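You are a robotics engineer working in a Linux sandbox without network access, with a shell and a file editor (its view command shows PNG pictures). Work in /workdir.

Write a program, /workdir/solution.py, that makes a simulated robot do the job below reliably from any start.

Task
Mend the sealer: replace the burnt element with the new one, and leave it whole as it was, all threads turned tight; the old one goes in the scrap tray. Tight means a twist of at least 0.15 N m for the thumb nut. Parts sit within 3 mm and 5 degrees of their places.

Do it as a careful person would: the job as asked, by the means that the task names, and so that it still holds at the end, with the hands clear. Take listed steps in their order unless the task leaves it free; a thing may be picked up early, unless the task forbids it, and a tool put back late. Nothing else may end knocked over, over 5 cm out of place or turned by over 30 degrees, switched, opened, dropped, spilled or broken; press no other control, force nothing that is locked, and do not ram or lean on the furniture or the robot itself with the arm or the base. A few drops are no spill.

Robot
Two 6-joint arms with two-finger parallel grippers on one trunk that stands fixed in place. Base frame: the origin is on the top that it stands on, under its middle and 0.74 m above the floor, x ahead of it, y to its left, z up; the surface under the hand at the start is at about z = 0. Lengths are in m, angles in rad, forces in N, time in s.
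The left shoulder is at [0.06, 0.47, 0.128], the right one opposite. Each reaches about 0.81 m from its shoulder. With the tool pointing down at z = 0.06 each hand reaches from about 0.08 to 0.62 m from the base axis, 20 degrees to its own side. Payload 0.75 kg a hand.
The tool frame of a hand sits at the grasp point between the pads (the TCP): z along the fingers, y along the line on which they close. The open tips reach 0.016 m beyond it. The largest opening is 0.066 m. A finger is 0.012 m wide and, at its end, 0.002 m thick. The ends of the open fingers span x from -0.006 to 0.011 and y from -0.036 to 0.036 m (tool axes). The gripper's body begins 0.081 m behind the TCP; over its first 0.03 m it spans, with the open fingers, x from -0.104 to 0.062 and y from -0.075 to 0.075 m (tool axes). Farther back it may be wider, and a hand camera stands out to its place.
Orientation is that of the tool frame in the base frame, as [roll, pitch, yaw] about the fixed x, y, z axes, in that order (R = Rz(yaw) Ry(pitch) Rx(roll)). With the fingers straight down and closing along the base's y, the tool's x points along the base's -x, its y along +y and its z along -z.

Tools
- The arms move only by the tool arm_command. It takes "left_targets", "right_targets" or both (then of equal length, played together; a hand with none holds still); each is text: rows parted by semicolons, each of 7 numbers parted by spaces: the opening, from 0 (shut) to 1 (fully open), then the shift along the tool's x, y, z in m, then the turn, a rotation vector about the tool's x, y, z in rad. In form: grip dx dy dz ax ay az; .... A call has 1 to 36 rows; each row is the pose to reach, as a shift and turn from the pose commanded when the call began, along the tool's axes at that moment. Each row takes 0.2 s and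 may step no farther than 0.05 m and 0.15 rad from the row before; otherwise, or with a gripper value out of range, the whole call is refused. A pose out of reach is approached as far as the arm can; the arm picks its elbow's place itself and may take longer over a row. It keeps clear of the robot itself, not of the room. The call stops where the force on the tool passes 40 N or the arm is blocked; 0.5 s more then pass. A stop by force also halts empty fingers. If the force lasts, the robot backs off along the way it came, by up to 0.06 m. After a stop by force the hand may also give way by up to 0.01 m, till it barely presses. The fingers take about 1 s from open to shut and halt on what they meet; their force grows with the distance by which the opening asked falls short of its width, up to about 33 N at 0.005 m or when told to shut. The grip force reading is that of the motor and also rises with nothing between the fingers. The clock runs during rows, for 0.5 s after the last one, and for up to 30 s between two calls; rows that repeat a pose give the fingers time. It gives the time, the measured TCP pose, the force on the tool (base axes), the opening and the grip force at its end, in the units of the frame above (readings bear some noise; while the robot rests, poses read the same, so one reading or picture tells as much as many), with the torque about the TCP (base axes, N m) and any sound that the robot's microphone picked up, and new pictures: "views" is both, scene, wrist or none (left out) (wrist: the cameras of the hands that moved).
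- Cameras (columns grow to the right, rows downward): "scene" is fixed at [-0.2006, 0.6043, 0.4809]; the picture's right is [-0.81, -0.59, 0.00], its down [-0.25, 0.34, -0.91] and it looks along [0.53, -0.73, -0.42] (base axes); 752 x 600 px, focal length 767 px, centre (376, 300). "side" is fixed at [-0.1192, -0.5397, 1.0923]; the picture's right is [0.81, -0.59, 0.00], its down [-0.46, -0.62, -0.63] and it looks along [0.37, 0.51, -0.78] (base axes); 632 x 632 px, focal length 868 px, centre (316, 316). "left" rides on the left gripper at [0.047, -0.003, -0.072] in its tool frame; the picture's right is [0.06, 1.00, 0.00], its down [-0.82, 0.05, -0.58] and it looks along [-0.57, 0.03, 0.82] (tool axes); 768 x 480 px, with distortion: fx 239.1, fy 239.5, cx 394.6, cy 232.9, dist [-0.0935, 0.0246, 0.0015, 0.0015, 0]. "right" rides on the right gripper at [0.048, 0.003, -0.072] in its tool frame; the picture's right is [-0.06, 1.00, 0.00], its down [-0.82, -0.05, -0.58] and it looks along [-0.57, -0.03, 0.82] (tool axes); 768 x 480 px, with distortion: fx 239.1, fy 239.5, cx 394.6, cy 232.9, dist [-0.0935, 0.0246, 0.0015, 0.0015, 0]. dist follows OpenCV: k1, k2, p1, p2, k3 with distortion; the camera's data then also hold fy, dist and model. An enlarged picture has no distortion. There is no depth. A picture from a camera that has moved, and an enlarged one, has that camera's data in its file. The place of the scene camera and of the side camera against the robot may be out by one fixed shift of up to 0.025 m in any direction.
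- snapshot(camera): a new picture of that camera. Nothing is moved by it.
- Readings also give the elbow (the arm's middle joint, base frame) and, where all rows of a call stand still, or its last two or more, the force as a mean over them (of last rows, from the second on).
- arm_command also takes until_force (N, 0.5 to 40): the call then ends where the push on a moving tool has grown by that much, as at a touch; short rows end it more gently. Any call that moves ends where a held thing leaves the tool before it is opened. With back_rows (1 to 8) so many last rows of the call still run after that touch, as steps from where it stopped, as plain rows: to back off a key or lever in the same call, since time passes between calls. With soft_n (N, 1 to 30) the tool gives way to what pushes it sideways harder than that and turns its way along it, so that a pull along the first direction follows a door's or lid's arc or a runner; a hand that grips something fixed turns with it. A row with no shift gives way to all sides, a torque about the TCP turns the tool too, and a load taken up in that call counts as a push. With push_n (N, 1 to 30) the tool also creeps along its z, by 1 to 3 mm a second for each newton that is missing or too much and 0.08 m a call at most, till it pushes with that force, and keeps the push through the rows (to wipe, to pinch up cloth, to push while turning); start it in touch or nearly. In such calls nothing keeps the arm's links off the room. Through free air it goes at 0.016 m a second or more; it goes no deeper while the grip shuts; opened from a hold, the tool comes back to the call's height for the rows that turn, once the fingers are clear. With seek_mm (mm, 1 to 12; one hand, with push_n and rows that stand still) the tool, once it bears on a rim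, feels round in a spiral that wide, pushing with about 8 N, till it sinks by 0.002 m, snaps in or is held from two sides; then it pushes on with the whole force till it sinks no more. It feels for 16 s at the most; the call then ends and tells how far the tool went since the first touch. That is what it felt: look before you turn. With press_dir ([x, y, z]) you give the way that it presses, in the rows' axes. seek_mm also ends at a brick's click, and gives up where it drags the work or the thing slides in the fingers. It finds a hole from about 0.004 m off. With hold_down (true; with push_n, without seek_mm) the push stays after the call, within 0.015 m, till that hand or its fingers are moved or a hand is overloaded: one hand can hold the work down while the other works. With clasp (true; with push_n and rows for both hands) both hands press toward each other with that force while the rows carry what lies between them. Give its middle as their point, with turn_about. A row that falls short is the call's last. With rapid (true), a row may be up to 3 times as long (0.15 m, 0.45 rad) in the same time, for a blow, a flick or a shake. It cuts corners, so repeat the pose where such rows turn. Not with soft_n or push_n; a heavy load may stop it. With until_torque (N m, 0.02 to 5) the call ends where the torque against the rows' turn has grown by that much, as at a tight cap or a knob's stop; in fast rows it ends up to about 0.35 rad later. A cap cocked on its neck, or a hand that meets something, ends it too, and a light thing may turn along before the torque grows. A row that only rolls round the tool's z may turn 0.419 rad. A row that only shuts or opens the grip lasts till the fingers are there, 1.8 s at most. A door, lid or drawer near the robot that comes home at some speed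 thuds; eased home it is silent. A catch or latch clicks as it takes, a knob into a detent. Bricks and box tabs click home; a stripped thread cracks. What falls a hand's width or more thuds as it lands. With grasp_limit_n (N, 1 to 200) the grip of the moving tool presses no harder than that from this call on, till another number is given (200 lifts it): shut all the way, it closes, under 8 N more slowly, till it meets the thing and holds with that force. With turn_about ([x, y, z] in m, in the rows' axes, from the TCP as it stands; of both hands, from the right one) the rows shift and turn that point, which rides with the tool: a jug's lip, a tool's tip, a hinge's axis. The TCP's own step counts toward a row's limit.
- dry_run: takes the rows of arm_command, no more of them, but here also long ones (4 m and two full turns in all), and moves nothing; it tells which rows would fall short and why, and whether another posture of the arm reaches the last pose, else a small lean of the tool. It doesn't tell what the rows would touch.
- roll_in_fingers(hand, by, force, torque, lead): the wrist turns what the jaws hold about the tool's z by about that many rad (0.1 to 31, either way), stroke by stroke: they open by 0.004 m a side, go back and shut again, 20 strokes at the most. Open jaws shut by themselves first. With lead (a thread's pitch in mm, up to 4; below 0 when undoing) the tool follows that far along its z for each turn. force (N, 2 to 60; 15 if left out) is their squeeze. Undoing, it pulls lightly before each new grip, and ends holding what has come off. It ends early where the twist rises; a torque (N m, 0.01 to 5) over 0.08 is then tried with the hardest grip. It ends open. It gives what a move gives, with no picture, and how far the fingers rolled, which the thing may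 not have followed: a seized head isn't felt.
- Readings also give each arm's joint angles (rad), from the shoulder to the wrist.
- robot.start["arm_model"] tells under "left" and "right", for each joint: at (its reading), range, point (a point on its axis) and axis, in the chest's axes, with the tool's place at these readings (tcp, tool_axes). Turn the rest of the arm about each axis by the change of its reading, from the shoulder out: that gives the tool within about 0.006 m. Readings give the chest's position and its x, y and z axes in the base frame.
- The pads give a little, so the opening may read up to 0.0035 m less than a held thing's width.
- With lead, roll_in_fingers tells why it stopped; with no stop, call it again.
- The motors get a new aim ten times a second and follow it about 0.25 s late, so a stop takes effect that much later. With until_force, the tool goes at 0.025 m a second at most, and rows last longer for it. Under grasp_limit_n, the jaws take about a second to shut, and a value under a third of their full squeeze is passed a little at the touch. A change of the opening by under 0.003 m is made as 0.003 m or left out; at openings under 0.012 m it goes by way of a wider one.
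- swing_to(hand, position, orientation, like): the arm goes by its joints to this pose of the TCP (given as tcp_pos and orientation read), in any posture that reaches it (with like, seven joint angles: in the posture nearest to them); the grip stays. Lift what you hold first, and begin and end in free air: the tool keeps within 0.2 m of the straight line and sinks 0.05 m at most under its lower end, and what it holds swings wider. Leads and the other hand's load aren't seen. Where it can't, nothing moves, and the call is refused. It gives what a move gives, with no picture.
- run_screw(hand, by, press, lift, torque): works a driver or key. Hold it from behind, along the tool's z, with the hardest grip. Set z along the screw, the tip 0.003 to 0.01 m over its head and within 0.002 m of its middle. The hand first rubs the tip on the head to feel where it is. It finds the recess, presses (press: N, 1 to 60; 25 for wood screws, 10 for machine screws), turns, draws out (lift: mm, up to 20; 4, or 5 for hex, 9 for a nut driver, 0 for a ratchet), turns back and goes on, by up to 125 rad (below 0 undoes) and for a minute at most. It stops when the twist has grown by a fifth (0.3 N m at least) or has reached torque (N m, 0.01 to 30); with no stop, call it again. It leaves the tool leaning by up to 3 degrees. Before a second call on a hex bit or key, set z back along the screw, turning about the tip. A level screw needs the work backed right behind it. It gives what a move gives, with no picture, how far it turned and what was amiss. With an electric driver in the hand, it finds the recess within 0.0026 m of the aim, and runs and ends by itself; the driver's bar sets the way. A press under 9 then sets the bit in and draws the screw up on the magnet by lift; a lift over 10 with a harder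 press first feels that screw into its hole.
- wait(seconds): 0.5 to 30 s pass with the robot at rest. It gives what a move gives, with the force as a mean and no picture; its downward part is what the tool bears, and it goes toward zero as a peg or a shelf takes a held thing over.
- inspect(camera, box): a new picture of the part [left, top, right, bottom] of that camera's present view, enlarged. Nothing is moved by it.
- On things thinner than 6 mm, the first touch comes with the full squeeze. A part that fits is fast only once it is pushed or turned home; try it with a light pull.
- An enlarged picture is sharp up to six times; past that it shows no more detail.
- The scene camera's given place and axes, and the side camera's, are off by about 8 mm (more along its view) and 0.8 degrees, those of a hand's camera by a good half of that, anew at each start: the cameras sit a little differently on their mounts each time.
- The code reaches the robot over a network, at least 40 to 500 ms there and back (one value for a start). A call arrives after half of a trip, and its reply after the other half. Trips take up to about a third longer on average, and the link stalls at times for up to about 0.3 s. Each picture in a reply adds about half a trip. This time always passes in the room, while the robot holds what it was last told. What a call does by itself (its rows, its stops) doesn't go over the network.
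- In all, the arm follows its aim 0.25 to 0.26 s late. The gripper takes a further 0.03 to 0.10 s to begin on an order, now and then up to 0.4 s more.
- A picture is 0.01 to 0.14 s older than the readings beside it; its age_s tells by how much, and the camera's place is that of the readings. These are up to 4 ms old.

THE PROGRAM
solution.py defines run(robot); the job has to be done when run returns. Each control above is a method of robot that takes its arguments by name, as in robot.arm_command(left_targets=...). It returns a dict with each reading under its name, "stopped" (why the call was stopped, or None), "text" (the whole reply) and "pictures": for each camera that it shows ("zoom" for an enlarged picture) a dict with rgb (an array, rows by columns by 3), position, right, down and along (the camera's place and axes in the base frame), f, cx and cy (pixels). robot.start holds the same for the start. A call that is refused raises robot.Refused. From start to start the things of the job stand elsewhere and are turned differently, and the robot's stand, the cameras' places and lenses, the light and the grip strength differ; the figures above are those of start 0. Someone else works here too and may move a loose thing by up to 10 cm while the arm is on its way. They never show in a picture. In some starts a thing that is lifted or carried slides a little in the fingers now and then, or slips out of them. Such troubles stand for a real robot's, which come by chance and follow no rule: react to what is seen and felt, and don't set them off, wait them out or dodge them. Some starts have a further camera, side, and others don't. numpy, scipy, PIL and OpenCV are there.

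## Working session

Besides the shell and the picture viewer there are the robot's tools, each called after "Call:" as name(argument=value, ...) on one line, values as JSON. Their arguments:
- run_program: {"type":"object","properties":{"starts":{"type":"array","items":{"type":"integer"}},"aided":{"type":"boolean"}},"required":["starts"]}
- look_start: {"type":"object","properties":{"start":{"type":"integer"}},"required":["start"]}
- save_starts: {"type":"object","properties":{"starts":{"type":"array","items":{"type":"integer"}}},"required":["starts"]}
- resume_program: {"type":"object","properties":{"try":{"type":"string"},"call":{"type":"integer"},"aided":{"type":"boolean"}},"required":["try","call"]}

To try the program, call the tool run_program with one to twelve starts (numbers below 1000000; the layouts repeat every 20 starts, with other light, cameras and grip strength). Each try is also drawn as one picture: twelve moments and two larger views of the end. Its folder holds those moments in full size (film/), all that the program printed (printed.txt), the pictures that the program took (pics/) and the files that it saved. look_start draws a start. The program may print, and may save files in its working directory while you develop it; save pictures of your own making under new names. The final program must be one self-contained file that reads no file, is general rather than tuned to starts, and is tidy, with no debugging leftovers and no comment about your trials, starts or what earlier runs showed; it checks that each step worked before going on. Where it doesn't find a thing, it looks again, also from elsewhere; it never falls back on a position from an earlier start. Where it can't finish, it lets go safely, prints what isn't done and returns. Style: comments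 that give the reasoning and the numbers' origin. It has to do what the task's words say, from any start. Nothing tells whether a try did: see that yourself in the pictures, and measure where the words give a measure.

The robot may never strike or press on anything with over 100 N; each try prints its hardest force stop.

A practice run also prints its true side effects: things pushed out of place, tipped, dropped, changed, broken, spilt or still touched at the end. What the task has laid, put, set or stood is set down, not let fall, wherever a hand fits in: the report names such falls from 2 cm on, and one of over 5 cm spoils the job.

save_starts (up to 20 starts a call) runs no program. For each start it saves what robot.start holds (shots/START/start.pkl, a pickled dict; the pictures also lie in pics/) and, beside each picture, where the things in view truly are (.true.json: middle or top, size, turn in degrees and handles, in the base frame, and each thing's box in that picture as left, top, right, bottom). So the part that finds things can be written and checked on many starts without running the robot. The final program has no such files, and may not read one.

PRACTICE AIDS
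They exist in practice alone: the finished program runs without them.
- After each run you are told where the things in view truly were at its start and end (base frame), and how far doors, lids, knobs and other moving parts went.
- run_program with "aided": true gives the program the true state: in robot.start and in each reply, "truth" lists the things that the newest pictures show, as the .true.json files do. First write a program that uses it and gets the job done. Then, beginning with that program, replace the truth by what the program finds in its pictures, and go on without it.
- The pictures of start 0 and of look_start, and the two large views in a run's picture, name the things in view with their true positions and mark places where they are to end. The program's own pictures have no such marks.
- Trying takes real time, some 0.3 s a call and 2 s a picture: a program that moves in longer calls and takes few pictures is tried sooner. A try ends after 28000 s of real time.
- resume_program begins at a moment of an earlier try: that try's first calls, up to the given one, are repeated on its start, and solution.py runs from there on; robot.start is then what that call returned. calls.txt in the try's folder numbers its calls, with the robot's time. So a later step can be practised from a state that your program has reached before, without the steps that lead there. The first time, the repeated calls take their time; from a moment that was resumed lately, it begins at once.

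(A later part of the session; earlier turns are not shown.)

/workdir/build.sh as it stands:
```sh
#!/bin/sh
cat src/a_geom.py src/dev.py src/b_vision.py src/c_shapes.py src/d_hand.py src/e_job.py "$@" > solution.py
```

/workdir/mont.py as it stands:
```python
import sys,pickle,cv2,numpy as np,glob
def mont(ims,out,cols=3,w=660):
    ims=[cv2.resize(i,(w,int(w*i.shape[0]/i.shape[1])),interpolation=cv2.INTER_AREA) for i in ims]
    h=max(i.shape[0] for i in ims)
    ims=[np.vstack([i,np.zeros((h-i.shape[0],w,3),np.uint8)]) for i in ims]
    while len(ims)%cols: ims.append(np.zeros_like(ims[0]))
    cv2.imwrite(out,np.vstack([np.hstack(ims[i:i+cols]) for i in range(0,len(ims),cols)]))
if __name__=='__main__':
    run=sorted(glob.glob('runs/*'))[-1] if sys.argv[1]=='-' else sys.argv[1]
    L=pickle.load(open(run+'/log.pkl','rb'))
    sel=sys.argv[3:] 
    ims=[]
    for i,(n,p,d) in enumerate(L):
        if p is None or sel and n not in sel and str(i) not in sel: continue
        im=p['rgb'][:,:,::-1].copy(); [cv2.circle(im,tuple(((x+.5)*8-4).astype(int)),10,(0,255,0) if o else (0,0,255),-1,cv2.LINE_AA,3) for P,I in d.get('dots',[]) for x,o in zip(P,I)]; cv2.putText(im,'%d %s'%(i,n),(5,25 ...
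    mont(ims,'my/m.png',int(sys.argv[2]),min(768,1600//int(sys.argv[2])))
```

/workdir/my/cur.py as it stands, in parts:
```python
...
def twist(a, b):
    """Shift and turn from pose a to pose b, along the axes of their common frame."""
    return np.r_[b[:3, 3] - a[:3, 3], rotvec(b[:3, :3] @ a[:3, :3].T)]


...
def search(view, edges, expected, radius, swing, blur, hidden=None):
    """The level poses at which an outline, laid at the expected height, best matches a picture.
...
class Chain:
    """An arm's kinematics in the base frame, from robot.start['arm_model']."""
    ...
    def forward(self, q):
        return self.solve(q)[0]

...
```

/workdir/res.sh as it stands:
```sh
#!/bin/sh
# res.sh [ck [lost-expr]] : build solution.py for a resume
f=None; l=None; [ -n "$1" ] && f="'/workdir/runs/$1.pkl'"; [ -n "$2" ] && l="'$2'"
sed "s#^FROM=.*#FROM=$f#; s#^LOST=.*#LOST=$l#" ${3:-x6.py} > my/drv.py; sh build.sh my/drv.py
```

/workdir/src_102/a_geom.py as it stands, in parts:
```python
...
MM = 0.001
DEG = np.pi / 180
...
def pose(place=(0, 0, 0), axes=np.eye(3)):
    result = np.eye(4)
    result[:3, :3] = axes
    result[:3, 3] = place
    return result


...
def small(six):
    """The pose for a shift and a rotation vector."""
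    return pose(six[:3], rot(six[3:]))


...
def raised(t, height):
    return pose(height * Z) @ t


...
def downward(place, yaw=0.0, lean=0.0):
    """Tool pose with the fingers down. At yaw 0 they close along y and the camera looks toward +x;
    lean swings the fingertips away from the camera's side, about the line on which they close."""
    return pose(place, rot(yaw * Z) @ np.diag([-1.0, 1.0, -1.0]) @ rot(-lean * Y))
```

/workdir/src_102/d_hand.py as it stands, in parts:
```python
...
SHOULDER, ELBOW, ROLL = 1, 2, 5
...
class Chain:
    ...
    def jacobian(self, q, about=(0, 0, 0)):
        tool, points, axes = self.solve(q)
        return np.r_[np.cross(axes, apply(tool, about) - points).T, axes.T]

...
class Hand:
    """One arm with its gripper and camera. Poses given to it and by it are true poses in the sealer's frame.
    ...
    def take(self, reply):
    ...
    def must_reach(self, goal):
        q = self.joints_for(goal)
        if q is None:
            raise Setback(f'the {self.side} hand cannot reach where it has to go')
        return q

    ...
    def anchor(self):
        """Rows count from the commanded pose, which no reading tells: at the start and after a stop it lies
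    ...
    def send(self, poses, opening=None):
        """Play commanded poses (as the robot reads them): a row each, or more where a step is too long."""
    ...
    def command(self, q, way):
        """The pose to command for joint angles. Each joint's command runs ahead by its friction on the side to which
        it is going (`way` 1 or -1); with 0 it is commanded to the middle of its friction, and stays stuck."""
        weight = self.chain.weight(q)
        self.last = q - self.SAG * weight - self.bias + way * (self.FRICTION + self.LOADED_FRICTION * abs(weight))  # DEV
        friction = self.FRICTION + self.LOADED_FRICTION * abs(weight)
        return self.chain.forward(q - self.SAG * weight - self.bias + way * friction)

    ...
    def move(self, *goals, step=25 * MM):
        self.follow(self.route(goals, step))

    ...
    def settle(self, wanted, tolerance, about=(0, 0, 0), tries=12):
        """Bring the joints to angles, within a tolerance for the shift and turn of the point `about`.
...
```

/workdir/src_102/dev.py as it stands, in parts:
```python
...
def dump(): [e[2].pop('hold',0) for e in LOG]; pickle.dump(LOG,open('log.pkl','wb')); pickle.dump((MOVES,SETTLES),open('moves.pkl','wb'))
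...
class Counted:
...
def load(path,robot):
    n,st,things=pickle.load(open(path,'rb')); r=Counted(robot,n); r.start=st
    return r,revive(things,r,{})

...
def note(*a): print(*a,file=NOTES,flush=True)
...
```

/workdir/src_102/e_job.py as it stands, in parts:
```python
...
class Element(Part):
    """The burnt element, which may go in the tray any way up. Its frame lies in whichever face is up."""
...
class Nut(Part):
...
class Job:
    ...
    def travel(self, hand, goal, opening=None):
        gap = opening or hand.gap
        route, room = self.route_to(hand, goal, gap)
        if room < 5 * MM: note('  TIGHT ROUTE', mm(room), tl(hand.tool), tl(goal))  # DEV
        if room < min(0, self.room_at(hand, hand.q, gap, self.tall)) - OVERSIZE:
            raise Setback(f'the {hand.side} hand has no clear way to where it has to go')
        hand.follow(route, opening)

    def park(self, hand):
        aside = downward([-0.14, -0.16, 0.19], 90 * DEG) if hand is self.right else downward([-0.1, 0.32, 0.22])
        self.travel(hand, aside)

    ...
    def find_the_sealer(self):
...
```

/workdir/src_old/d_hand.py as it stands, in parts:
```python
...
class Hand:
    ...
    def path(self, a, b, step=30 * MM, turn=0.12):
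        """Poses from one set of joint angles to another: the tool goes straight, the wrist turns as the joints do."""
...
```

```bash
cd /workdir && cp solution_102.py solution.py; d=$(ls -d runs/*_start1523 | tail -1); echo $d; grep -n "=====\|anchor\|CHECK" $d/notes.txt | cut -c1-90; awk '/===== put in the new/,/===== put the cover/' $d/notes.txt | cut -c1-170 | head -70
```

```text
runs/103_start1523
1:===== find the sealer pic 0
3:CHECKPOINT 1 call 0
4:===== get the hands ready pic 0
5:anchor [-0.2 -0.8 3.7][-0.3 0.2 0.0] time: 2.6|left_tcp_pos: [0.2804, 0.0754, 0.268]|lef
7:anchor [-0.7 0.5 1.3][0.1 0.1 -0.0] time: 11.7|left_tcp_pos: [0.167, 0.2065, 0.1982]|lef
13:CHECKPOINT 2 call 11
14:===== find the new element pic 2
17:CHECKPOINT 3 call 13
18:===== take off the thumb nut at the hinge pic 3
118:CHECKPOINT 4 call 113
119:===== take off the thumb nut at the front pic 22
207:CHECKPOINT 5 call 202
208:===== take off the cover pic 41
229:CHECKPOINT 6 call 224
230:===== put the burnt element in the scrap tray pic 48
260:CHECKPOINT 7 call 255
261:===== put in the new element pic 57
296:CHECKPOINT 8 call 285
297:===== put the cover back pic 67
338:CHECKPOINT 9 call 323
339:===== screw the thumb nut at the front back on pic 80
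423:CHECKPOINT 10 call 440
424:===== screw the thumb nut at the hinge back on pic 103
507:CHECKPOINT 11 call 531
508:===== take the hands clear pic 125
509:CHECKPOINT 12 call 532
===== put in the new element pic 57
grasp left -1 [40.0] [0.0] 0.0 [15.0 15.0]
look 57 l 1.00 52 moved [0.6 1.7 0.8] [116.4 91.5 82.4][0.5 -0.1] gap 29.9 
  measure new element 1.00 203 [111.9 49.4 25.2][-0.0 -0.0 -5.0]  moved [0.7 0.3 0.6]  TRUE [111.0 49.0] top 25 yaw -5 tilt 0
look 58 l 1.00 38 moved [0.3 0.2 0.3] [117.9 88.0 49.4][1.2 -1.4] gap 29.9 
  measure new element 0.97 200 [111.9 49.4 25.2][0.0 -0.0 -5.0]  moved [0.1 -0.0 0.1]  TRUE [111.0 49.0] top 25 yaw -5 tilt 0
  settle 1.1 [0.0 0.0 0.0 5.8 0.0 0.0] miss [-0.3 1.2 -3.1 4.1 1.9 0.8] -> 0.7
look 59 l 0.48 25 moved [0.0 0.0 0.0] [115.7 88.0 34.4][0.0 -0.6] gap 29.9 
  measure new element 0.94 195 [112.1 49.3 25.1][0.1 -0.0 -5.0]  moved [0.2 -0.2 0.1]  TRUE [111.0 49.0] top 25 yaw -5 tilt 0
  settle 1.0 [0.0 0.0 0.0 0.0 4.9 -3.3] miss [-0.4 -0.6 1.8 -0.7 -2.6 3.0] -> 0.4
  grasp off by [-0.2 -0.0 -0.4][0.1 -0.5 -0.2]
  gap [13.0]
look 60 l 0.89 51 moved [-0.5 0.3 0.1] [116.4 87.9 59.6][0.5 -1.0] gap 13.0 
  measure new element 0.92 179 [112.9 48.2 51.2][-0.4 -0.6 -4.9]  moved [-0.3 0.4 -0.5] held [-0.3 0.3 -0.5][0.6 0.0 -0.3] TRUE [113.0 48.0] top 52 yaw -5 tilt 1
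look 61 l 1.00 83 moved [-0.7 -0.6 0.2] [-1.1 38.9 130.8][0.1 -0.6] gap 13.0 
  measure new element 0.88 172 [-1.2 -0.8 122.2][-0.0 -0.1 -0.1]  moved [0.1 0.0 0.0] held [-0.3 0.4 -0.5][0.5 -0.0 -0.3] TRUE [-2.0 -1.0] top 122 yaw 0 tilt 0
look 62 l 1.00 79 moved [0.5 0.1 -0.0] [0.7 40.9 96.9][0.3 -1.1] gap 13.0 
  measure new element 0.88 173 [0.9 1.1 88.8][-0.5 -0.3 0.3]  moved [0.0 -0.0 0.1] held [-0.3 0.3 -0.4][0.6 -0.0 -0.2] TRUE [0.0 1.0] top 89 yaw 0 tilt 0
  settle 2.6 [0.0 4.1 0.0 5.1 -6.2 -4.9] miss [0.0 -4.1 8.6 1.7 -4.7 -3.1] -> 1.4
  settle 1.4 [0.0 0.0 0.0 0.0 0.0 6.0] miss [1.8 -0.6 1.1 -4.1 3.2 1.0] -> 2.4
  settle 2.4 [0.0 0.0 0.0 0.0 -7.7 0.0] miss [-0.9 -2.2 5.1 1.4 -9.1 -0.6] -> 1.4
  settle 1.3 [0.0 0.0 0.0 0.0 0.0 -2.4] miss [0.6 1.1 -2.7 -0.3 2.3 -6.0] -> 1.8
  settle 1.8 [0.0 0.0 0.0 0.0 4.5 9.1] miss [0.5 1.0 -0.9 -1.6 2.8 2.3] -> 1.0
look 63 l 1.00 76 moved [0.1 0.1 -0.1] [-0.3 39.7 93.9][0.3 -1.4] gap 13.0 
  measure new element 0.88 172 [-0.1 -0.1 85.9][-0.8 -0.3 0.4]  moved [0.1 0.0 -0.1] held [-0.2 0.3 -0.5][0.6 -0.0 -0.1] TRUE [-1.0 0.0] top 87 yaw 0 tilt 1
  settle 1.1 [0.0 0.0 0.0 0.0 0.0 -3.9] miss [0.4 -1.5 -0.5 -0.8 -0.7 0.4] -> 0.6
look 64 l 1.00 75 moved [0.2 -0.0 -0.1] [-0.0 39.4 94.8][0.4 -1.5] gap 13.0 
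  measure new element 0.88 174 [0.1 -0.5 86.9][-0.9 -0.4 0.2]  moved [0.0 -0.0 0.0] held [-0.1 0.3 -0.4][0.7 -0.0 -0.1] TRUE [0.0 -1.0] top 88 yaw 0 tilt 1
  aim [-0.1 0.0 -0.4][-0.3 -0.1 0.2] hover [6.6]
look 65 l 0.96 72 moved [-0.1 0.1 -0.1] [-0.1 39.8 82.0][-0.1 -0.4] gap 13.0 
  measure new element 0.88 174 [-0.0 0.1 73.6][0.0 0.1 0.2]  moved [0.0 0.0 0.2] held [-0.1 0.4 -0.3][0.4 0.0 -0.0] TRUE [-1.0 0.0] top 73 yaw 0 tilt 0
  mounted [0.6] [ 2.8 -3.7  9.7]
look 66 l 1.00 117 moved [-0.1 0.3 -0.0] [0.7 38.7 98.9][0.8 -2.2] gap 29.9 
  measure new element 0.94 197 [-0.1 0.3 73.4][-0.1 -0.0 0.2]  moved [-0.4 -0.1 0.5]  TRUE [-1.0 0.0] top 73 yaw 0 tilt 0
  seated [0.5 0.4]
CHECKPOINT 8 call 285
===== put the cover back pic 67
```

```bash
cd /workdir && python - <<'E'
import json,glob,os,numpy as np,cv2
from scipy.spatial.transform import Rotation as R
from mont import mont
np.set_printoptions(suppress=True,precision=1,linewidth=150)
def P(p):
    d=json.load(open(p)); return np.array(d['position'])*1e3,np.array([d['right'],d['down'],d['along']]).T
good=sorted(glob.glob('runs/103_start1523/pics/*_left.json'))
for p in good[-5:]: print('103',os.path.basename(p),P(p)[0],np.degrees(R.from_matrix(P(p)[1]@P(good[-2])[1].T).as_rotvec()))
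ps=sorted(glob.glob('runs/102_start1523/pics/*_left.json'),key=lambda p:int(os.path.basename(p).split('_')[0]))
for p in ps:
    n=int(os.path.basename(p).split('_')[0])
    if 454<=n<=640 or n>1085: print(n,P(p)[0],np.degrees(R.from_matrix(P(p)[1]@P(good[-2])[1].T).as_rotvec()))
ims=[]
for n in ('012_right','014_right','017_right','019_right','396_left','503_left','531_left','534_left','1149_left'):
    im=cv2.imread(f'runs/102_start1523/pics/{n}.png'); cv2.putText(im,n,(5,25),0,0.8,(0,255,255),2); ims.append(im)
mont(ims,'my/m.png',3,530)
E
head -22 runs/102_start1523/calls.txt | tr '\n' ';'; grep -n swing runs/102_start1523/calls.txt
```

```text
103 315_left.json [295.   22.8 168.5] [-0.6 -0.4  0.3]
103 321_left.json [293.6  22.4 165.2] [-1.  -0.4  0.2]
103 323_left.json [294.2  22.  166.1] [-1.1 -0.5  0. ]
103 325_left.json [294.6  21.1 154.2] [-0.  0.  0.]
103 328_left.json [294.4  22.1 169.6] [-1.8 -0.9  0. ]
454 [416.   63.4 133.4] [-0.2 -1.2 -5. ]
456 [294.2  17.2 200.9] [ 0.7 -0.1  0.6]
459 [295.1  17.4 170.7] [-0.1 -0.7  0.3]
471 [293.6  19.  166.7] [-0.2 -0.7  0.1]
479 [294.6  17.2 167.9] [ 1.1 -0.2  0. ]
490 [293.9  18.6 167.5] [-0.1 -0.6 -0.2]
503 [295.5  13.7 173.4] [1.7 0.2 0. ]
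517 [294.7  14.8 168.2] [1.7 0.  0. ]
531 [296.9  11.2 162.2] [ 1.2 -0.4 -0.1]
534 [294.4  17.1 203.4] [ 0.7 -0.4 -0.1]
537 [294.7  17.7 169.8] [ 0.3 -0.6 -0.4]
550 [296.8  13.4 174.7] [ 1.6  0.1 -0.1]
563 [295.2  16.4 166.7] [ 0.1 -0.5 -0.2]
577 [295.2  16.6 171.3] [-0.  -0.6 -0.2]
590 [295.6  17.2 169.8] [ 0.3 -0.5 -0.4]
604 [297.2  13.4 171.8] [ 1.7  0.5 -0.1]
618 [299.1  11.3 162.9] [ 2.1  0.5 -0.3]
621 [294.   17.9 200.2] [ 0.4 -0.5 -0. ]
623 [293.4  16.1 169.3] [ 1.  -0.8 -0.2]
637 [295.4  11.8 177.6] [ 2.5 -0.  -0.2]
1087 [297.   14.1 174.3] [ 0.4  0.2 -0.1]
1098 [295.8  15.8 163.9] [-0.4  0.1 -0.2]
1101 [308.9  35.1 258.8] [-1.  -0.4  0.5]
1103 [318.2  17.4 176.9] [-0.5 -0.2  0.1]
1110 [319.   15.9 234.9] [-3.2 -1.6  0.6]
1113 [230.8  30.1 252.6] [-1.7 -1.7 90. ]
1114 [230.7  30.1 252.7] [-1.7 -1.7 90. ]
1117 [313.7  16.1 194.3] [ 0.1 -5.3  0. ]
1119 [313.3  16.8 161.6] [-1.4 -5.8 -0.4]
1133 [315.3  12.  150.8] [ 2.1 -4.1 -0.2]
1145 [314.4  14.9 172.9] [-0.2 -5.1 -0. ]
1147 [293.9  18.2 203.8] [ 0.7 -0.1  0.7]
1149 [293.9  19.9 168. ] [ 0.1 -0.4  0.1]
1151 [295.   17.6 155.7] [1.3 0.2 0.1]
1154 [295.2  17.2 170.7] [-0.2 -0.4  0.1]
1 2.7 s swing_to;2 5.2 s arm_command;3 5.5 s inspect;4 11.8 s swing_to;5 14.4 s arm_command;6 14.8 s inspect;7 21.6 s arm_command;8 23.6 s arm_command;9 23.9 s snapshot;10 26.3 s arm_command;11 26.5 s snapshot;12 30.7 s arm_command;13 30.9 s snapshot;14 35.3 s arm_command;15 35.5 s snapshot;16 36.1 s snapshot;17 36.6 s snapshot;18 38.1 s arm_command;19 38.3 s snapshot;20 43.4 s arm_command;21 43.6 s snapshot;22 45.7 s arm_command;1:1 2.7 s swing_to
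4:4 11.8 s swing_to
117:117 225.4 s swing_to
```

View /workdir/my/m.png

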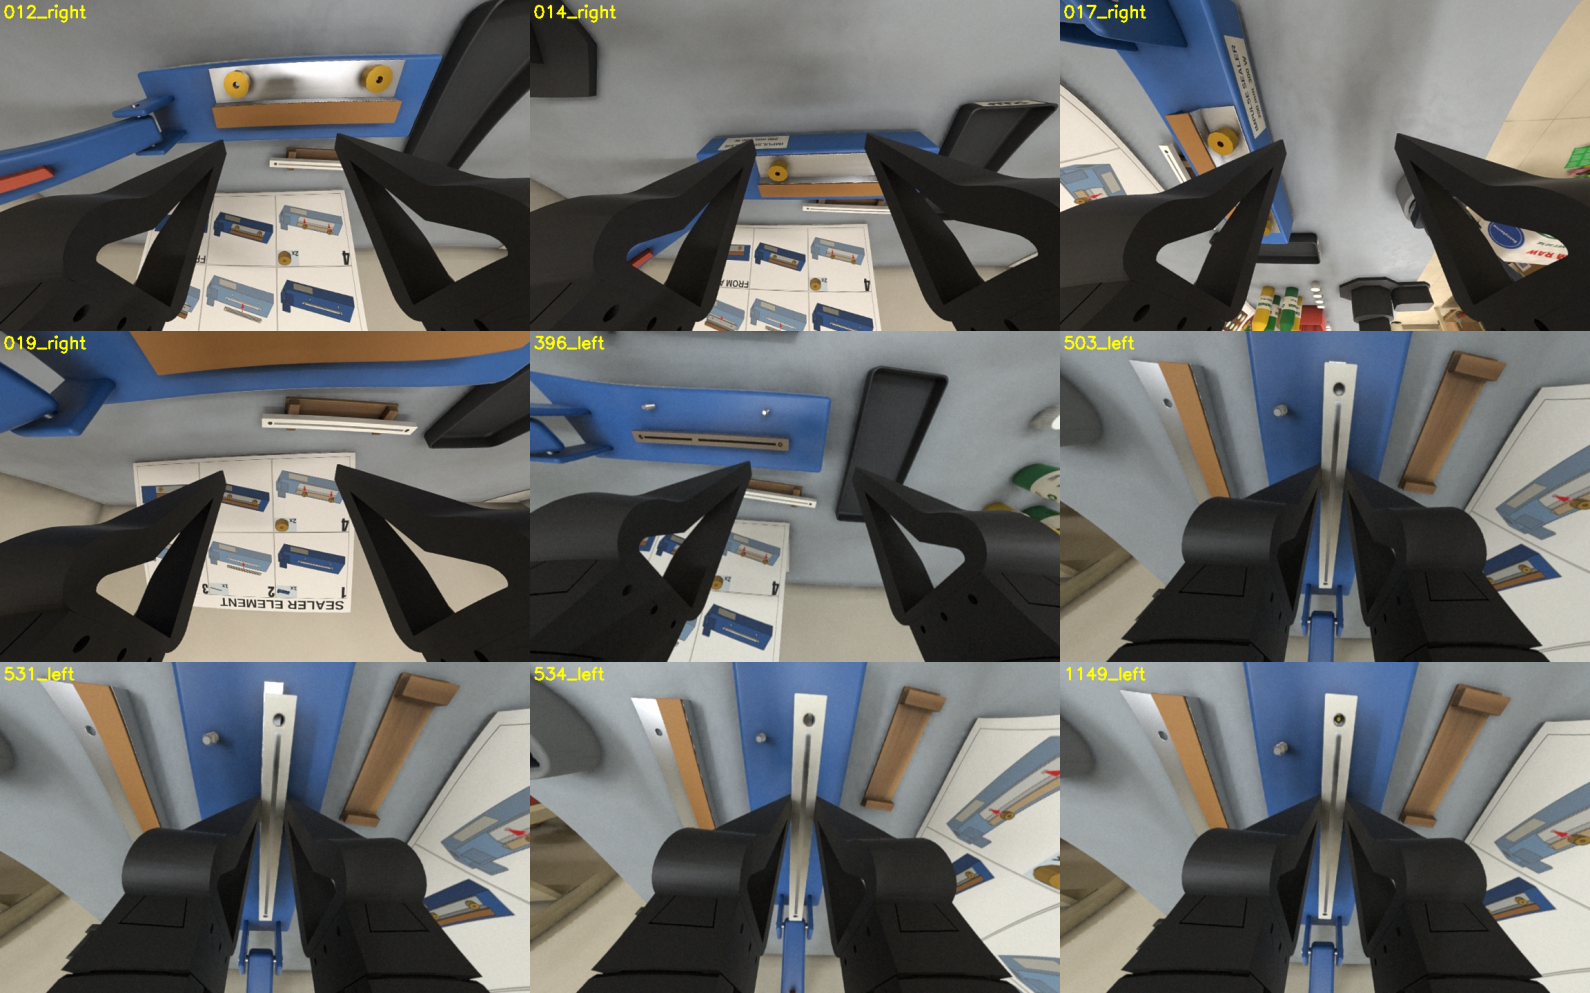

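```bash
cd /workdir && python - <<'E'
import glob,os
d='runs/102_start1523'
c=[int(l.split()[0]) for l in open(d+'/calls.txt') if l.split()[3] in('snapshot','inspect')]
p=sorted(int(os.path.basename(x).split('_')[0]) for x in glob.glob(d+'/pics/*.png') if not os.path.basename(x).startswith('000'))
print(len(c),len(p),[(a,b) for a,b in zip(p,c) if 450<a<540])
E
cat > x22.py <<'E'
FROM=None
LOST=None
def run(robot):
    now=robot.start; robot=Counted(robot); robot.start=pickle.load(open('/workdir/shots/1523/start.pkl','rb'))
    h=Hand(robot,'left'); h.take(robot.wait(seconds=.5)); h.opening=0; h.anchor()
    goal=raised(h.read,-0.022)
    try:
        for k in range(4):
            h.move(raised(goal,0.025)); h.move(raised(goal,0.002),step=8*MM)
            for j in range(3):
                note('--',k,j,mm(h.bias)); h.settle(h.must_reach(goal),Element.tolerance,[0.04*0,0,0.008])
    finally: dump()
E
./res.sh "" "" x22.py
```

```text
238 238 [(454, 405), (456, 407), (459, 409), (471, 421), (479, 429), (490, 439), (503, 452), (517, 465), (531, 479), (534, 482), (537, 484)]
```

Call:
save_starts(starts=[1523])

```text
shots/1523: start.pkl, pics/000_scene.true.json, pics/000_right.true.json, pics/000_left.true.json, pics/000_side.true.json
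```

Call:
resume_program(try="102_start1523", call=407, aided=true)

```text
start 1523: the program ran to its end; ended at 768 s after 28 calls; force stops 0; side effects: sp heater is still touched; picture: runs/105_start1523/film.png
truly, at the start (base frame, m): new element middle [0.408, -0.016, 0.021], turned -95.0 degrees; element cover middle [0.278, -0.065, 0.067], turned -90.0 degrees; thumb nut middle [0.263, 0.005, 0.07], turned -90.0 degrees; thumb nut middle [0.263, -0.135, 0.07], turned -90.0 degrees; burnt element middle [0.297, -0.065, 0.069], turned -90.0 degrees; scrap top [0.327, 0.175, 0.004], turned -90.0 degrees; spare sealer arm middle [0.297, -0.35, 0.25], turned to 125.0 degrees (shut 0.0, open 125.0); spare sealer middle [0.291, -0.09, 0.056], turned -90.0 degrees; scrap tray middle [0.327, 0.175, 0.013], turned -90.0 degrees; element rest middle [0.408, -0.016, 0.008], turned -95.0 degrees; leaflet middle [0.587, -0.172, 0.133], turned -89.0 degrees; bottle cap middle [0.237, 0.405, 0.011], turned 90.0 degrees; refill bottle middle [0.327, 0.465, 0.07], turned -168.0 degrees
truly, at the end (base frame, m): new element middle [0.296, -0.067, 0.088], turned -89.0 degrees; element cover middle [0.143, -0.07, 0.009], turned -90.0 degrees; thumb nut middle [0.13, -0.209, 0.009], turned -22.0 degrees; thumb nut middle [0.18, -0.204, 0.009], turned -114.0 degrees; burnt element middle [0.328, 0.175, 0.009], turned 0.0 degrees; scrap top [0.327, 0.175, 0.004], turned -90.0 degrees; spare sealer middle [0.29, -0.09, 0.056], turned -90.0 degrees; element rest middle [0.408, -0.016, 0.008], turned -95.0 degrees; spare sealer arm middle [0.298, -0.35, 0.25], turned to 125.0 degrees (shut 0.0, open 125.0); scrap tray middle [0.327, 0.175, 0.013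], turned -90.0 degrees; leaflet middle [0.587, -0.172, 0.133], turned -89.0 degrees; bottle cap middle [0.237, 0.405, 0.011], turned 90.0 degrees
truly, parts that move: spare sealer arm turns from 0 (shut) to 125 (open) degrees: 125 at the start, 125 to 125 on the way, 125 at the end
```

```bash
cd /workdir && cp solution_102.py solution.py; d=$(ls -d runs/*_start1523 | tail -1); echo $d; cut -c1-120 $d/notes.txt | head -60
```

```text
runs/105_start1523
anchor [0.4 -0.6 5.0][0.3 0.6 0.1] time: 725.5|left_tcp_pos: [0.2967, -0.0281, 0.1227]|left_orientation: [3.124, -0.035,
-- 0 0 [0.0 0.0 0.0 0.0 0.0 0.0]
  settle 1.1 [0.0 0.0 0.0 0.0 0.0 0.1] miss [-0.6 -0.3 -0.2 1.8 1.3 -0.6] -> 1.1
  settle 1.1 [0.0 0.0 0.0 0.0 0.0 -0.0] miss [0.3 -1.7 0.2 -0.9 -1.0 2.3] -> 1.6
  settle 1.6 [0.0 4.8 0.0 0.0 0.0 0.0] miss [0.5 3.3 4.7 -0.4 -3.0 -0.3] -> 1.8
  settle 1.8 [0.0 -6.1 0.0 0.0 0.0 0.0] miss [-1.1 -5.4 7.1 0.4 -1.0 -0.1] -> 2.2
  settle 2.3 [0.0 0.0 0.0 3.9 -6.1 0.0] miss [0.4 0.1 2.4 1.0 2.8 0.7] -> 1.7
  settle 1.7 [0.0 0.0 0.0 0.0 -5.1 0.0] miss [0.0 -2.1 0.7 0.4 -3.4 0.1] -> 1.4
-- 0 1 [-0.1 -0.7 1.8 0.3 -0.5 0.3]
  settle 1.4 [0.0 0.0 0.0 0.0 0.0 -2.1] miss [0.0 -0.0 -3.6 -2.3 3.6 -0.1] -> 1.5
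  settle 1.5 [0.0 4.5 0.0 0.0 0.0 0.0] miss [-0.5 5.5 -3.7 0.5 1.8 1.5] -> 1.5
  settle 1.5 [0.0 0.0 0.0 0.0 0.0 -2.1] miss [0.7 0.2 -1.0 -2.7 1.6 0.6] -> 1.3
  settle 1.3 [0.0 0.0 0.0 0.0 0.0 -0.0] miss [-0.0 -0.7 0.7 -0.1 -0.1 -5.0] -> 1.3
  settle 1.3 [0.0 0.0 0.0 0.0 0.0 5.0] miss [-0.5 1.5 -4.7 -2.6 4.3 -0.7] -> 1.8
  settle 1.8 [0.0 0.0 0.0 5.5 0.0 0.0] miss [0.1 -0.5 -0.7 4.3 -0.7 0.5] -> 1.7
  settle 1.7 [0.0 0.0 0.0 -4.5 0.0 0.0] miss [-0.2 -1.2 0.1 -4.4 1.2 1.4] -> 1.6
  settle 1.6 [0.0 0.0 0.0 4.8 0.0 0.0] miss [0.6 0.2 -4.5 3.7 2.9 0.9] -> 2.0
  settle 2.0 [0.0 0.0 0.0 -5.1 0.0 0.0] miss [-1.1 1.0 -5.4 -0.7 4.9 -1.5] -> 1.9
  settle 1.9 [0.0 4.5 0.0 3.5 0.0 0.0] miss [-0.8 -3.1 -1.7 1.9 0.7 -0.5] -> 1.7
-- 0 2 [-0.3 -0.4 -1.2 -0.0 1.9 -0.1]
  settle 1.7 [0.0 4.1 0.0 0.0 0.0 0.0] miss [0.0 -5.8 9.8 0.0 -8.1 0.2] -> 1.1
  settle 1.1 [0.0 0.0 0.0 0.0 0.0 -2.2] miss [-0.4 0.7 -0.6 1.7 0.7 -3.2] -> 1.1
-- 1 0 [-0.3 -1.0 -0.3 0.2 1.0 -0.5]
-- 1 1 [-0.3 -1.0 -0.3 0.2 1.0 -0.5]
-- 1 2 [-0.3 -1.0 -0.3 0.2 1.0 -0.5]
-- 2 0 [-0.3 -1.0 -0.3 0.2 1.0 -0.5]
-- 2 1 [-0.3 -1.0 -0.3 0.2 1.0 -0.5]
-- 2 2 [-0.3 -1.0 -0.3 0.2 1.0 -0.5]
-- 3 0 [-0.3 -1.0 -0.3 0.2 1.0 -0.5]
-- 3 1 [-0.3 -1.0 -0.3 0.2 1.0 -0.5]
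-- 3 2 [-0.3 -1.0 -0.3 0.2 1.0 -0.5]
```

```bash
cd /workdir && cat > x23.py <<'E'
FROM=None
LOST=None
def run(robot):
    L,R=Hand(robot,'left'),Hand(robot,'right')
    def show(w):
        r=robot.wait(seconds=2); print(w,r['left_tcp_pos'],r['left_joint angles'])
    L.anchor(); L.move(raised(L.read,-0.03)); show('left moved')
    for k in range(2): R.take(robot.wait(seconds=.5)); R.anchored=False; R.anchor(); show('right swung')
    for k in range(3):
        r=robot.arm_command(right_targets='1 0 0 %f 0 0 0; 1 0 0 %f 0 0 0'%(.02*(-1)**k,.04*(-1)**k),until_force=0.5); print(r['stopped'], r['text'][-130:]); show('right stopped')
    r=robot.arm_command(left_targets='1 0 0 0 0 0 0; 1 0 0 0 0 0 0'); show('left held')
E
./res.sh "" "" x23.py
```

```text
(no output)
```

Call:
run_program(starts=[1523], aided=true)

```text
start 1523: the program ran to its end; ended at 30 s after 17 calls; force stops 0; side effects: none; picture: runs/106_start1523/film.png
truly, at the start (base frame, m): new element middle [0.408, -0.016, 0.021], turned -95.0 degrees; element cover middle [0.278, -0.065, 0.067], turned -90.0 degrees; thumb nut middle [0.263, 0.005, 0.07], turned -90.0 degrees; thumb nut middle [0.263, -0.135, 0.07], turned -90.0 degrees; burnt element middle [0.297, -0.065, 0.069], turned -90.0 degrees; scrap top [0.327, 0.175, 0.004], turned -90.0 degrees; spare sealer arm middle [0.297, -0.35, 0.25], turned to 125.0 degrees (shut 0.0, open 125.0); spare sealer middle [0.291, -0.09, 0.056], turned -90.0 degrees; scrap tray middle [0.327, 0.175, 0.013], turned -90.0 degrees; element rest middle [0.408, -0.016, 0.008], turned -95.0 degrees; leaflet middle [0.587, -0.172, 0.133], turned -89.0 degrees; bottle cap middle [0.237, 0.405, 0.011], turned 90.0 degrees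; refill bottle middle [0.327, 0.465, 0.07], turned -168.0 degrees
truly, at the end (base frame, m): new element middle [0.408, -0.016, 0.021], turned -95.0 degrees; element cover middle [0.278, -0.065, 0.067], turned -90.0 degrees; thumb nut middle [0.263, 0.005, 0.07], turned -90.0 degrees; thumb nut middle [0.263, -0.135, 0.07], turned -90.0 degrees; burnt element middle [0.297, -0.065, 0.069], turned -90.0 degrees; scrap top [0.327, 0.175, 0.004], turned -90.0 degrees; spare sealer arm middle [0.297, -0.35, 0.25], turned to 125.0 degrees (shut 0.0, open 125.0); scrap tray middle [0.327, 0.175, 0.013], turned -90.0 degrees; spare sealer middle [0.291, -0.09, 0.056], turned -90.0 degrees; element rest middle [0.408, -0.016, 0.008], turned -95.0 degrees; leaflet middle [0.587, -0.172, 0.133], turned -89.0 degrees; bottle cap middle [0.237, 0.405, 0.011], turned 90.0 degrees; refill bottle middle [0.327, 0.465, 0.07], turned -168.0 degrees; refill bottle middle [0.412, 0.465, 0.07], turned -121.0 degrees
truly, parts that move: spare sealer arm turns from 0 (shut) to 125 (open) degrees: 125 at the start, 125 to 125 on the way, 125 at the end
left moved [0.28, 0.0764, 0.2377] [1.061, 0.353, 0.0, 1.056, 0.0, 1.754, 1.059]
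right swung [0.2801, 0.0764, 0.2381] [1.061, 0.349, 0.0, 1.059, 0.0, 1.754, 1.059]
right swung [0.2797, 0.0767, 0.2388] [1.061, 0.347, 0.0, 1.059, 0.0, 1.752, 1.059]
stopped in row 1 (right hand): the force on the tool changed by as much as was asked; the commanded pose now lies on the row's line, as far along as the tool got the force on the tool changed by as much as was asked; the commanded pose now lies on the row's line, as far along as the tool got
right stopped [0.2798, 0.0765, 0.2384] [1.061, 0.347, 0.0, 1.063, -0.002, 1.751, 1.059]
stopped in row 1 (right hand): the force on the tool changed by as much as was asked; the commanded pose now lies on the row's line, as far along as the tool got the force on the tool changed by as much as was asked; the commanded pose now lies on the row's line, as far along as the tool got
right stopped [0.2799, 0.0766, 0.238] [1.061, 0.347, 0.0, 1.065, -0.002, 1.749, 1.059]
stopped in row 1 (right hand): the force on the tool changed by as much as was asked; the commanded pose now lies on the row's line, as far along as the tool got the force on the tool changed by as much as was asked; the commanded pose now lies on the row's line, as far along as the tool got
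right stopped [0.2799, 0.0766, 0.2377] [1.061, 0.346, 0.0, 1.066, -0.002, 1.747, 1.059]
left held [0.2798, 0.0767, 0.2375] [1.061, 0.346, 0.0, 1.066, -0.002, 1.747, 1.059]
```

```bash
cd /workdir && cp solution_102.py solution.py
```

```text
(no output)
```

```bash
cd /workdir && python final.py my/cur.py >/dev/null; cat > t63.py <<'E'
import sys,pickle,glob,re; sys.path.insert(0,'my')
from cur import *
np.set_printoptions(suppress=True,precision=1,linewidth=170)
st=pickle.load(open('shots/0/start.pkl','rb')); C={s:Chain(st,s) for s in ('left','right')}
for d in sorted(glob.glob('runs/09[05]_*')+glob.glob('runs/103_*')):
    try: M,S=pickle.load(open(d+'/moves.pkl','rb'))
    except Exception: continue
    stops=[re.search(r'\((\w+) hand',l).group(1)[0] for l in open(d+'/notes.txt') if l.startswith('STOP') and 'hand)' in l]
    # blocks of consecutive moves of one hand: mean Cartesian miss of longer free moves
    out=[]
    for side,g in itertools.groupby(M,key=lambda m:m[0]):
        g=[m for m in g if m[5]>=4]
        if len(g)>=3:
            e=np.median([twist(C[side].forward(m[1]),C[side].forward(m[4]))[:3] for m in g],0)*1e3
            out.append(side[0]+str(e))
    bl=[s[-1] for s in S if s[0]=='left']
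    print(d[5:],''.join(stops).ljust(2),*out,'| left settles',len(bl),bl[-1]*1e3 if bl else '')
E
python t63.py; for d in $(grep -l "^STOP" runs/09[05]_*/notes.txt); do echo $d; grep "^anchor\|^STOP\|^=====" $d | sed -E 's/\|left_orient.*//' | grep -B1 -A1 "^STOP" | cut -c1-150; done
```

```text
090_start700    r[ 0.  -0.5 -0.4] l[ 0.1 -0.5 -0. ] r[-0.  -0.4 -0.4] | left settles 3 [-0.   0.5  0.2 -0.1 -0.4 -0.1]
090_start711 rr r[-0.1 -0.1 -0.7] l[ 0.1 -0.2 -0.2] r[ 0.3 -0.  -0.3] | left settles 3 [ 0.   0.5  0.7 -0.2 -0.7  0.3]
090_start714    r[-0.  -0.2 -0.4] l[-0.3  0.1 -0.3] r[ 0.1 -0.6 -0.1] | left settles 1 [-0.   0.3 -0.3  0.2  0.1  0.4]
090_start729    r[ 0.1 -0.2 -0.8] l[ 0.4 -0.1 -0.2] r[ 0.3 -0.3 -0.4] | left settles 2 [-0.  -0.  -0.1  0.1 -0.4 -0. ]
090_start737    r[ 0.1 -0.2 -0.7] l[ 0.  -0.3 -0.4] r[ 0.2 -0.5 -1.1] | left settles 2 [ 0.   0.4 -1.1 -0.3  0.6  0.2]
090_start742    r[ 0.1  0.2 -0.3] l[ 0.2 -0.5 -0.2] r[-0.3 -0.4 -0.2] | left settles 0 
090_start753    r[ 0.1 -0.2 -1. ] l[ 0.3 -0.5 -0.7] r[-0.2 -0.4 -1. ] | left settles 2 [-0.1 -0.1 -0.5 -0.1  0.4 -0.2]
090_start766    r[ 0.1  0.1 -0.6] l[-0.1 -0.5 -0.5] r[ 0. -0.  0.] | left settles 4 [ 0.1  0.3 -2.  -0.2  0.4  0.2]
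090_start775    r[ 0.  -0.4 -0.9] l[-0.2  0.3  0.8] r[ 0.2 -0.  -0. ] | left settles 1 [ 0.  -0.2 -0.8 -0.   0.6 -0.1]
090_start784    r[ 0.1 -0.3 -0.5] l[ 0.1 -0.  -0.5] r[ 0.1 -0.2 -0. ] | left settles 0 
095_start1001    r[ 0.1 -0.1 -0.6] l[ 0.2  0.  -1. ] r[ 0.1 -0.2  0.4] | left settles 1 [ 0.  -0.2  0.5  0.1 -0.6 -0.1]
095_start1023    r[ 0.5 -0.1 -0.1] l[ 0.2 -0.1  0.1] r[ 0.4  0.1 -0.5] | left settles 9 [ 0.1 -1.4  1.7 -0.1 -0.9  1. ]
095_start1045    r[ 0.4 -0.4 -0.8] l[-0.  -0.5 -0.4] r[ 0.1 -0.1 -0.9] | left settles 47 [ 0.2  0.5 -0.7 -0.2 -0.2 -0.6]
095_start1067 l  r[ 0.  -0.2  0.3] l[ 0.  -0.4  0.8] r[-0.1  0.2 -0.6] | left settles 4 [ 0.  -1.3  0.  -0.2 -1.6 -0.2]
095_start1088    r[ 0.2 -0.1 -0.3] l[ 0.6 -0.  -0.1] r[-0.  -0.1 -0.8] | left settles 2 [ 0.1 -0.  -0.   0.1  0.1  0. ]
095_start1110    r[ 0.2  0.  -0.7] l[0.3 0.3 0.1] r[-0.  -0.2 -0.5] | left settles 9 [-0.4  0.2 -1.3  1.3  0.8 -0.5]
095_start1132    r[ 0.1 -0.1 -0.5] l[ 0.3 -0.4 -0.8] r[ 0.1 -0.2 -0.8] | left settles 1 [-0.1 -0.1 -0.2  0.1  0.3 -0.1]
095_start1156    r[-0.2 -0.1 -0.7] l[ 0.1  0.4 -0.2] r[-0.1 -0.4 -0.8] | left settles 2 [-0.1 -0.1  0.1 -0.4 -0.7 -0.1]
095_start1178    r[ 0.2 -0.7 -0.1] l[ 0.3 -0.2 -1.2] r[ 0.2  0.1 -0.5] | left settles 0 
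095_start1199 r  r[-0.1 -0.3 -0.3] l[ 0.  -0.1 -0.5] r[ 0.2  0.2 -0.4] | left settles 0 
095_start1209    r[-0.2  0.2 -0.5] l[-0.1 -0.5 -1. ] r[ 0.3 -0.1 -0.1] | left settles 1 [-0.   0.3 -0.7  0.1  0.9  0. ]
095_start1234    r[ 0.1 -0.3 -0.6] l[ 0.1  0.1 -0.2] r[ 0.1 -0.1 -0.2] | left settles 2 [ 0.  -0.3  0.3  0.3 -1.3 -0.5]
103_start1523    r[ 0.1 -0.2 -0.5] l[ 0.2 -0.  -0.1] r[ 0.2 -0.3 -0.7] | left settles 12 [-0.1  0.7 -1.1  0.1  1.  -0.5]
runs/090_start711/notes.txt
===== put the cover back pic 62
STOP stopped in row 7 (right hand): the held thing left the tool; the commanded pose is now the measured one []
anchor [0.0 0.3 1.5][0.2 0.1 0.1] time: 462.6|left_tcp_pos: [0.1971, 0.3053, 0.2166]
--
===== screw the thumb nut at the hinge back on pic 97
STOP stopped in row 1 (right hand): the held thing left the tool; the commanded pose is now the measured one []
anchor [-0.1 0.2 1.9][0.2 0.1 0.0] time: 737.3|left_tcp_pos: [0.1972, 0.3051, 0.2165]
runs/095_start1067/notes.txt
===== put the burnt element in the scrap tray pic 40
STOP stopped in row 14 (left hand): the held thing left the tool; the commanded pose is now the measured one []
anchor [0.3 -0.7 2.1][-0.2 0.1 -0.0] time: 444.2|left_tcp_pos: [0.2714, 0.0286, 0.1909]
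runs/095_start1199/notes.txt
===== put in the new element pic 49
STOP stopped in row 3 (right hand): the held thing left the tool; the commanded pose is now the measured one []
anchor [0.1 0.6 0.9][0.0 0.0 0.0] time: 504.4|left_tcp_pos: [0.1893, 0.2498, 0.2209]
```

```bash
cd /workdir && cat > t64.py <<'E'
import sys,pickle; sys.path.insert(0,'my')
from cur import *
np.set_printoptions(suppress=True,precision=0,linewidth=170,formatter={'float':lambda v:'%3.0f'%v})
M,S=pickle.load(open('runs/095_start1045/moves.pkl','rb'))
L=[s for s in S if s[0]=='left']; q0=L[-1][6]; print(np.round(q0,2).tolist())
for s in L[-40:]: print((s[1]-q0)*1e3,'want',s[2]*1e3,'miss',(s[6]-s[1]-s[2])*1e3)
E
python t64.py;  awk '/===== put in the new/,/===== put the cover/' runs/095_start1045/notes.txt | grep -v "^look" | awk '/settle/{printf "%s ",$2;next} /measure/{printf "| ";next}{print substr($0,1,70)}'
```

```text
[1.14, 0.76, 0.85, -0.03, 1.51, -0.45]
[ -0   5   2   3  -1   5] want [  0  -5   0   0   0   0] miss [ -0   0   4  -1  -2   0]
[ -0   0   5   2  -2   5] want [  0   0   0   0   0  -2] miss [  0  -1   4  -0  -2   2]
[  0  -1   9   2  -5   5] want [  0  -4   0   0   0   0] miss [ -0   2   5  -0  -2  -0]
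[ -0  -3  13   2  -7   5] want [  0  -5   0   0   0   0] miss [ -0  -6  18  -1 -12   0]
[ -0 -13  31   0 -19   5] want [  0   0   0   4 -11   0] miss [  0   0   4  -2  -2   1]
[  0 -13  36   2 -31   6] want [  0  -5   0   0   0   0] miss [  0  -2   2  -2  -0   0]
[  0 -20  38  -0 -31   6] want [  0   0   0   0   0  -1] miss [ -0   0   1   2  -1  -2]
[  0 -19  39   2 -32   3] want [  0   0   0   0  -5   0] miss [  0  -1   2   2  -8  -1]
[  0 -21  41   3 -45   3] want [  0   0   0   0   7   4] miss [ -0   1  -3  -1   5  -3]
[  0 -20  38   2 -34   3] want [  0   0   0   0   0   2] miss [ -0  -0  -1   2  -0  -4]
[  0 -20  37   4 -34   1] want [  0   0   0   0   0   5] miss [ -0   0  -4   1   2   2]
[ -0 -20  33   4 -32   8] want [  0   4   0   0   0   0] miss [  2   6 -12  -1   4   4]
[  1 -10  21   3 -27  11] want [  0   0   0   0   9   0] miss [  0   0  -0  -0   3  -0]
[  1  -9  21   3 -15  11] want [  0   0   0   0   0  -1] miss [ -1  -0  -1   3  -0   0]
[  1  -9  21   6 -16  10] want [  0   0   0  -4   0  -4] miss [  1   1  -5   0   7   5]
[  2  -9  16   2  -9  11] want [  0   0   0   0   0  -1] miss [ -1  -1   1   3  -1   1]
[  1 -10  17   5 -10  10] want [  0   0   0  -3   0   0] miss [  1   0  -1  -3   2   1]
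[  2  -9  16  -2  -8  11] want [  0   0   0   0  -5  -5] miss [  0  -1   1  -3   6   3]
[  2 -10  17  -4  -7  10] want [  0   0   0   0  -7  -4] miss [ -0  -1   1   2  -5  -1]
[  2 -11  18  -2 -19   6] want [  0   0   0   0   5   0] miss [  0  -0   0  -3   9  -0]
[  2 -11  19  -5  -6   6] want [  0   0   0   4  -9   0] miss [  0  -1   1  -1   3   0]
[  2 -12  20  -2 -12   6] want [  0   0   0   0   0   1] miss [  0  -0  -6   0   4  -3]
[  2 -12  14  -2  -8   4] want [  0   4   0   0   0   0] miss [  0   5   1  -0  -6   0]
[  2  -3  14  -3 -15   4] want [  0  -3   0   0   0   0] miss [ -1   5  -4   3   2   0]
[  2  -1  10  -0 -13   4] want [  0  -4   0   0   6   0] miss [  0   3  -0  -1  -7   1]
[  2  -2   9  -2 -14   5] want [  0   0   0   0   6   0] miss [ -1   0  -1   1   1  -2]
[  2  -2   9  -0  -7   3] want [  0   0   0   0   0   3] miss [  0  -1  -1  -1  -2  -1]
[  2  -2   8  -1  -9   4] want [  0   0   0   0   0   1] miss [ -0   0  -1   2   1  -3]
[  2  -2   7   1  -8   2] want [  0   0   0   0   0   3] miss [  0   0  -1  -0   1  -1]
[  2  -2   6   1  -7   4] want [  0   0   0   0   0   2] miss [ -0  -1  -1   2  -2  -2]
[  2  -3   5   3  -9   4] want [  0   0   0   0   6   3] miss [ -0   2  -6  -2  10   1]
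[  2  -1  -1   1   7   8] want [  0   0   0   0   0  -2] miss [  1  -2   4  -0  -6   1]
[  2  -3   3   1   1   7] want [  0   0   0   0   0   0] miss [ -0  -0   0   2   1  -4]
[  2  -3   3   3   2   4] want [  0   0   0   0   0   4] miss [  0  -0   1  -0  -1   1]
[  2  -3   4   3   1   9] want [  0   0   0  -3   0   0] miss [ -1  -0  -3  -0   3  -1]
[  1  -4   1  -1   4   8] want [  0   0   0   0   0  -4] miss [  0   0  -1   0   1   1]
[  1  -3   0  -1   5   5] want [  0   0   0   0   0  -1] miss [  0   0  -1   0   1  -3]
[  1  -3  -1  -1   6   1] want [  0   0   0   0   0   3] miss [ -1  -3   4   1  -3   2]
[  1  -6   3  -0   3   6] want [  0   0   0   0   0  -2] miss [  0   0  -1   0   1  -1]
[  1  -5   2  -0   3   2] want [  0   3   0   0   0   0] miss [ -1   2  -2   0  -3  -2]
===== put in the new element pic 49
grasp left -1 [40.0] [15.0] 3.0 [12.0 15.0]
| | 2.2 3.8 |   grasp off by [-1.2 0.2 -0.0][-0.0 0.5 -0.3]
  gap [13.1]
| | | 3.2 2.0 1.6 1.6 | 1.3 1.5 2.0 3.5 1.8 1.5 1.6 2.2 | 1.0 1.1 1.4 2.8 1.5 1.4 1.6 1.7 1.7 2.2 | 1.6 3.1 1.4 1.7 1.6 2.0 2.1 | 1.1 1.3 1.3 1.4 2.1 1.4 | 1.1 1.5 1.5 1.6 1.5 1.5 1.7 1.7   aim [0.8 0.1 -0.4][0.6 -1.0 -0.2] hover [6.4]
|   mounted [0.6] [-7.5 16.   0.5]
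|   seated [0.6 0.4]
CHECKPOINT 8 call 310
===== put the cover back pic 62
```

```bash
cd /workdir && cat > x24.py <<'E'
FROM=None
LOST=None
def settle(self,wanted,tolerance,about,kind,tries=12):
    rest=self.q
    for attempt in range(tries+1):
        q=self.q
        slope=self.chain.jacobian(q,about)/np.c_[tolerance]
        error=slope@(wanted-q)
        if np.linalg.norm(error)<1+0.07*attempt or attempt==tries: return attempt,np.linalg.norm(error)
        options=[]
        for moving in itertools.product((False,True),repeat=6):
            if any(moving):
                moving,change=np.array(moving),np.zeros(6)
                change[moving]=np.linalg.lstsq(slope[:,moving],error,rcond=None)[0]
                options.append((np.sum((error-slope@change)**2)+np.sum((slope*self.SCATTER*moving)**2),moving,change))
        _,moving,change=min(options,key=lambda o:o[0])
        short=abs(change)<self.RUN_UP
        way=np.where((change<0)^short,-1,1); way[SHOULDER]=1 if short[SHOULDER] else way[SHOULDER]
        way,mark=way*moving,q+change
        lean=0 if kind=='A' else (wanted-q).clip(-.5*self.FRICTION,.5*self.FRICTION)*~moving if kind=='B' else (rest-q)*~moving
        away=self.command(np.where(short,mark-way*self.RUN_UP,q)+lean,np.where(short,-way,way))
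        there=self.command(mark+lean,way)
        self.send([away,away,self.command(mark+lean-way*0.003,way),there,there])
        self.bias=np.clip(self.bias+0.12*np.clip(self.q-mark,-0.008,0.008),-0.008,0.008)
        rest=np.where(moving,self.q,rest)
def run(robot):
    robot=Counted(robot); job=Job(robot); job.find_the_sealer(); rng=np.random.default_rng(1); out=[]
    for h in (job.left,job.right): h.anchor(); job.park(h)
    for h,goal,tol,about in ((job.left,downward([0,.04,.125],-90*DEG),Element.tolerance,[-.04,0,.008]),(job.right,downward([-.034,.07,.125],90*DEG),Nut.tolerance,[0,0,.003])):
        job.travel(h,raised(goal,.02))
        for k in range(45):
            kind='ABC'[k%3]
            h.move(raised(goal,.02)); h.move(raised(goal,.002),step=8*MM)
            g=pose(rng.normal(size=3)*[1,1,.5]*MM)@goal@small(np.r_[0,0,0,rng.normal(size=3)*.4*DEG])
            out.append((h.side,kind,*settle(h,h.must_reach(g),tol,about,kind)))
        job.park(h)
    pickle.dump(out,open('ab.pkl','wb'))
E
./res.sh "" "" x24.py
```

```text
(no output)
```

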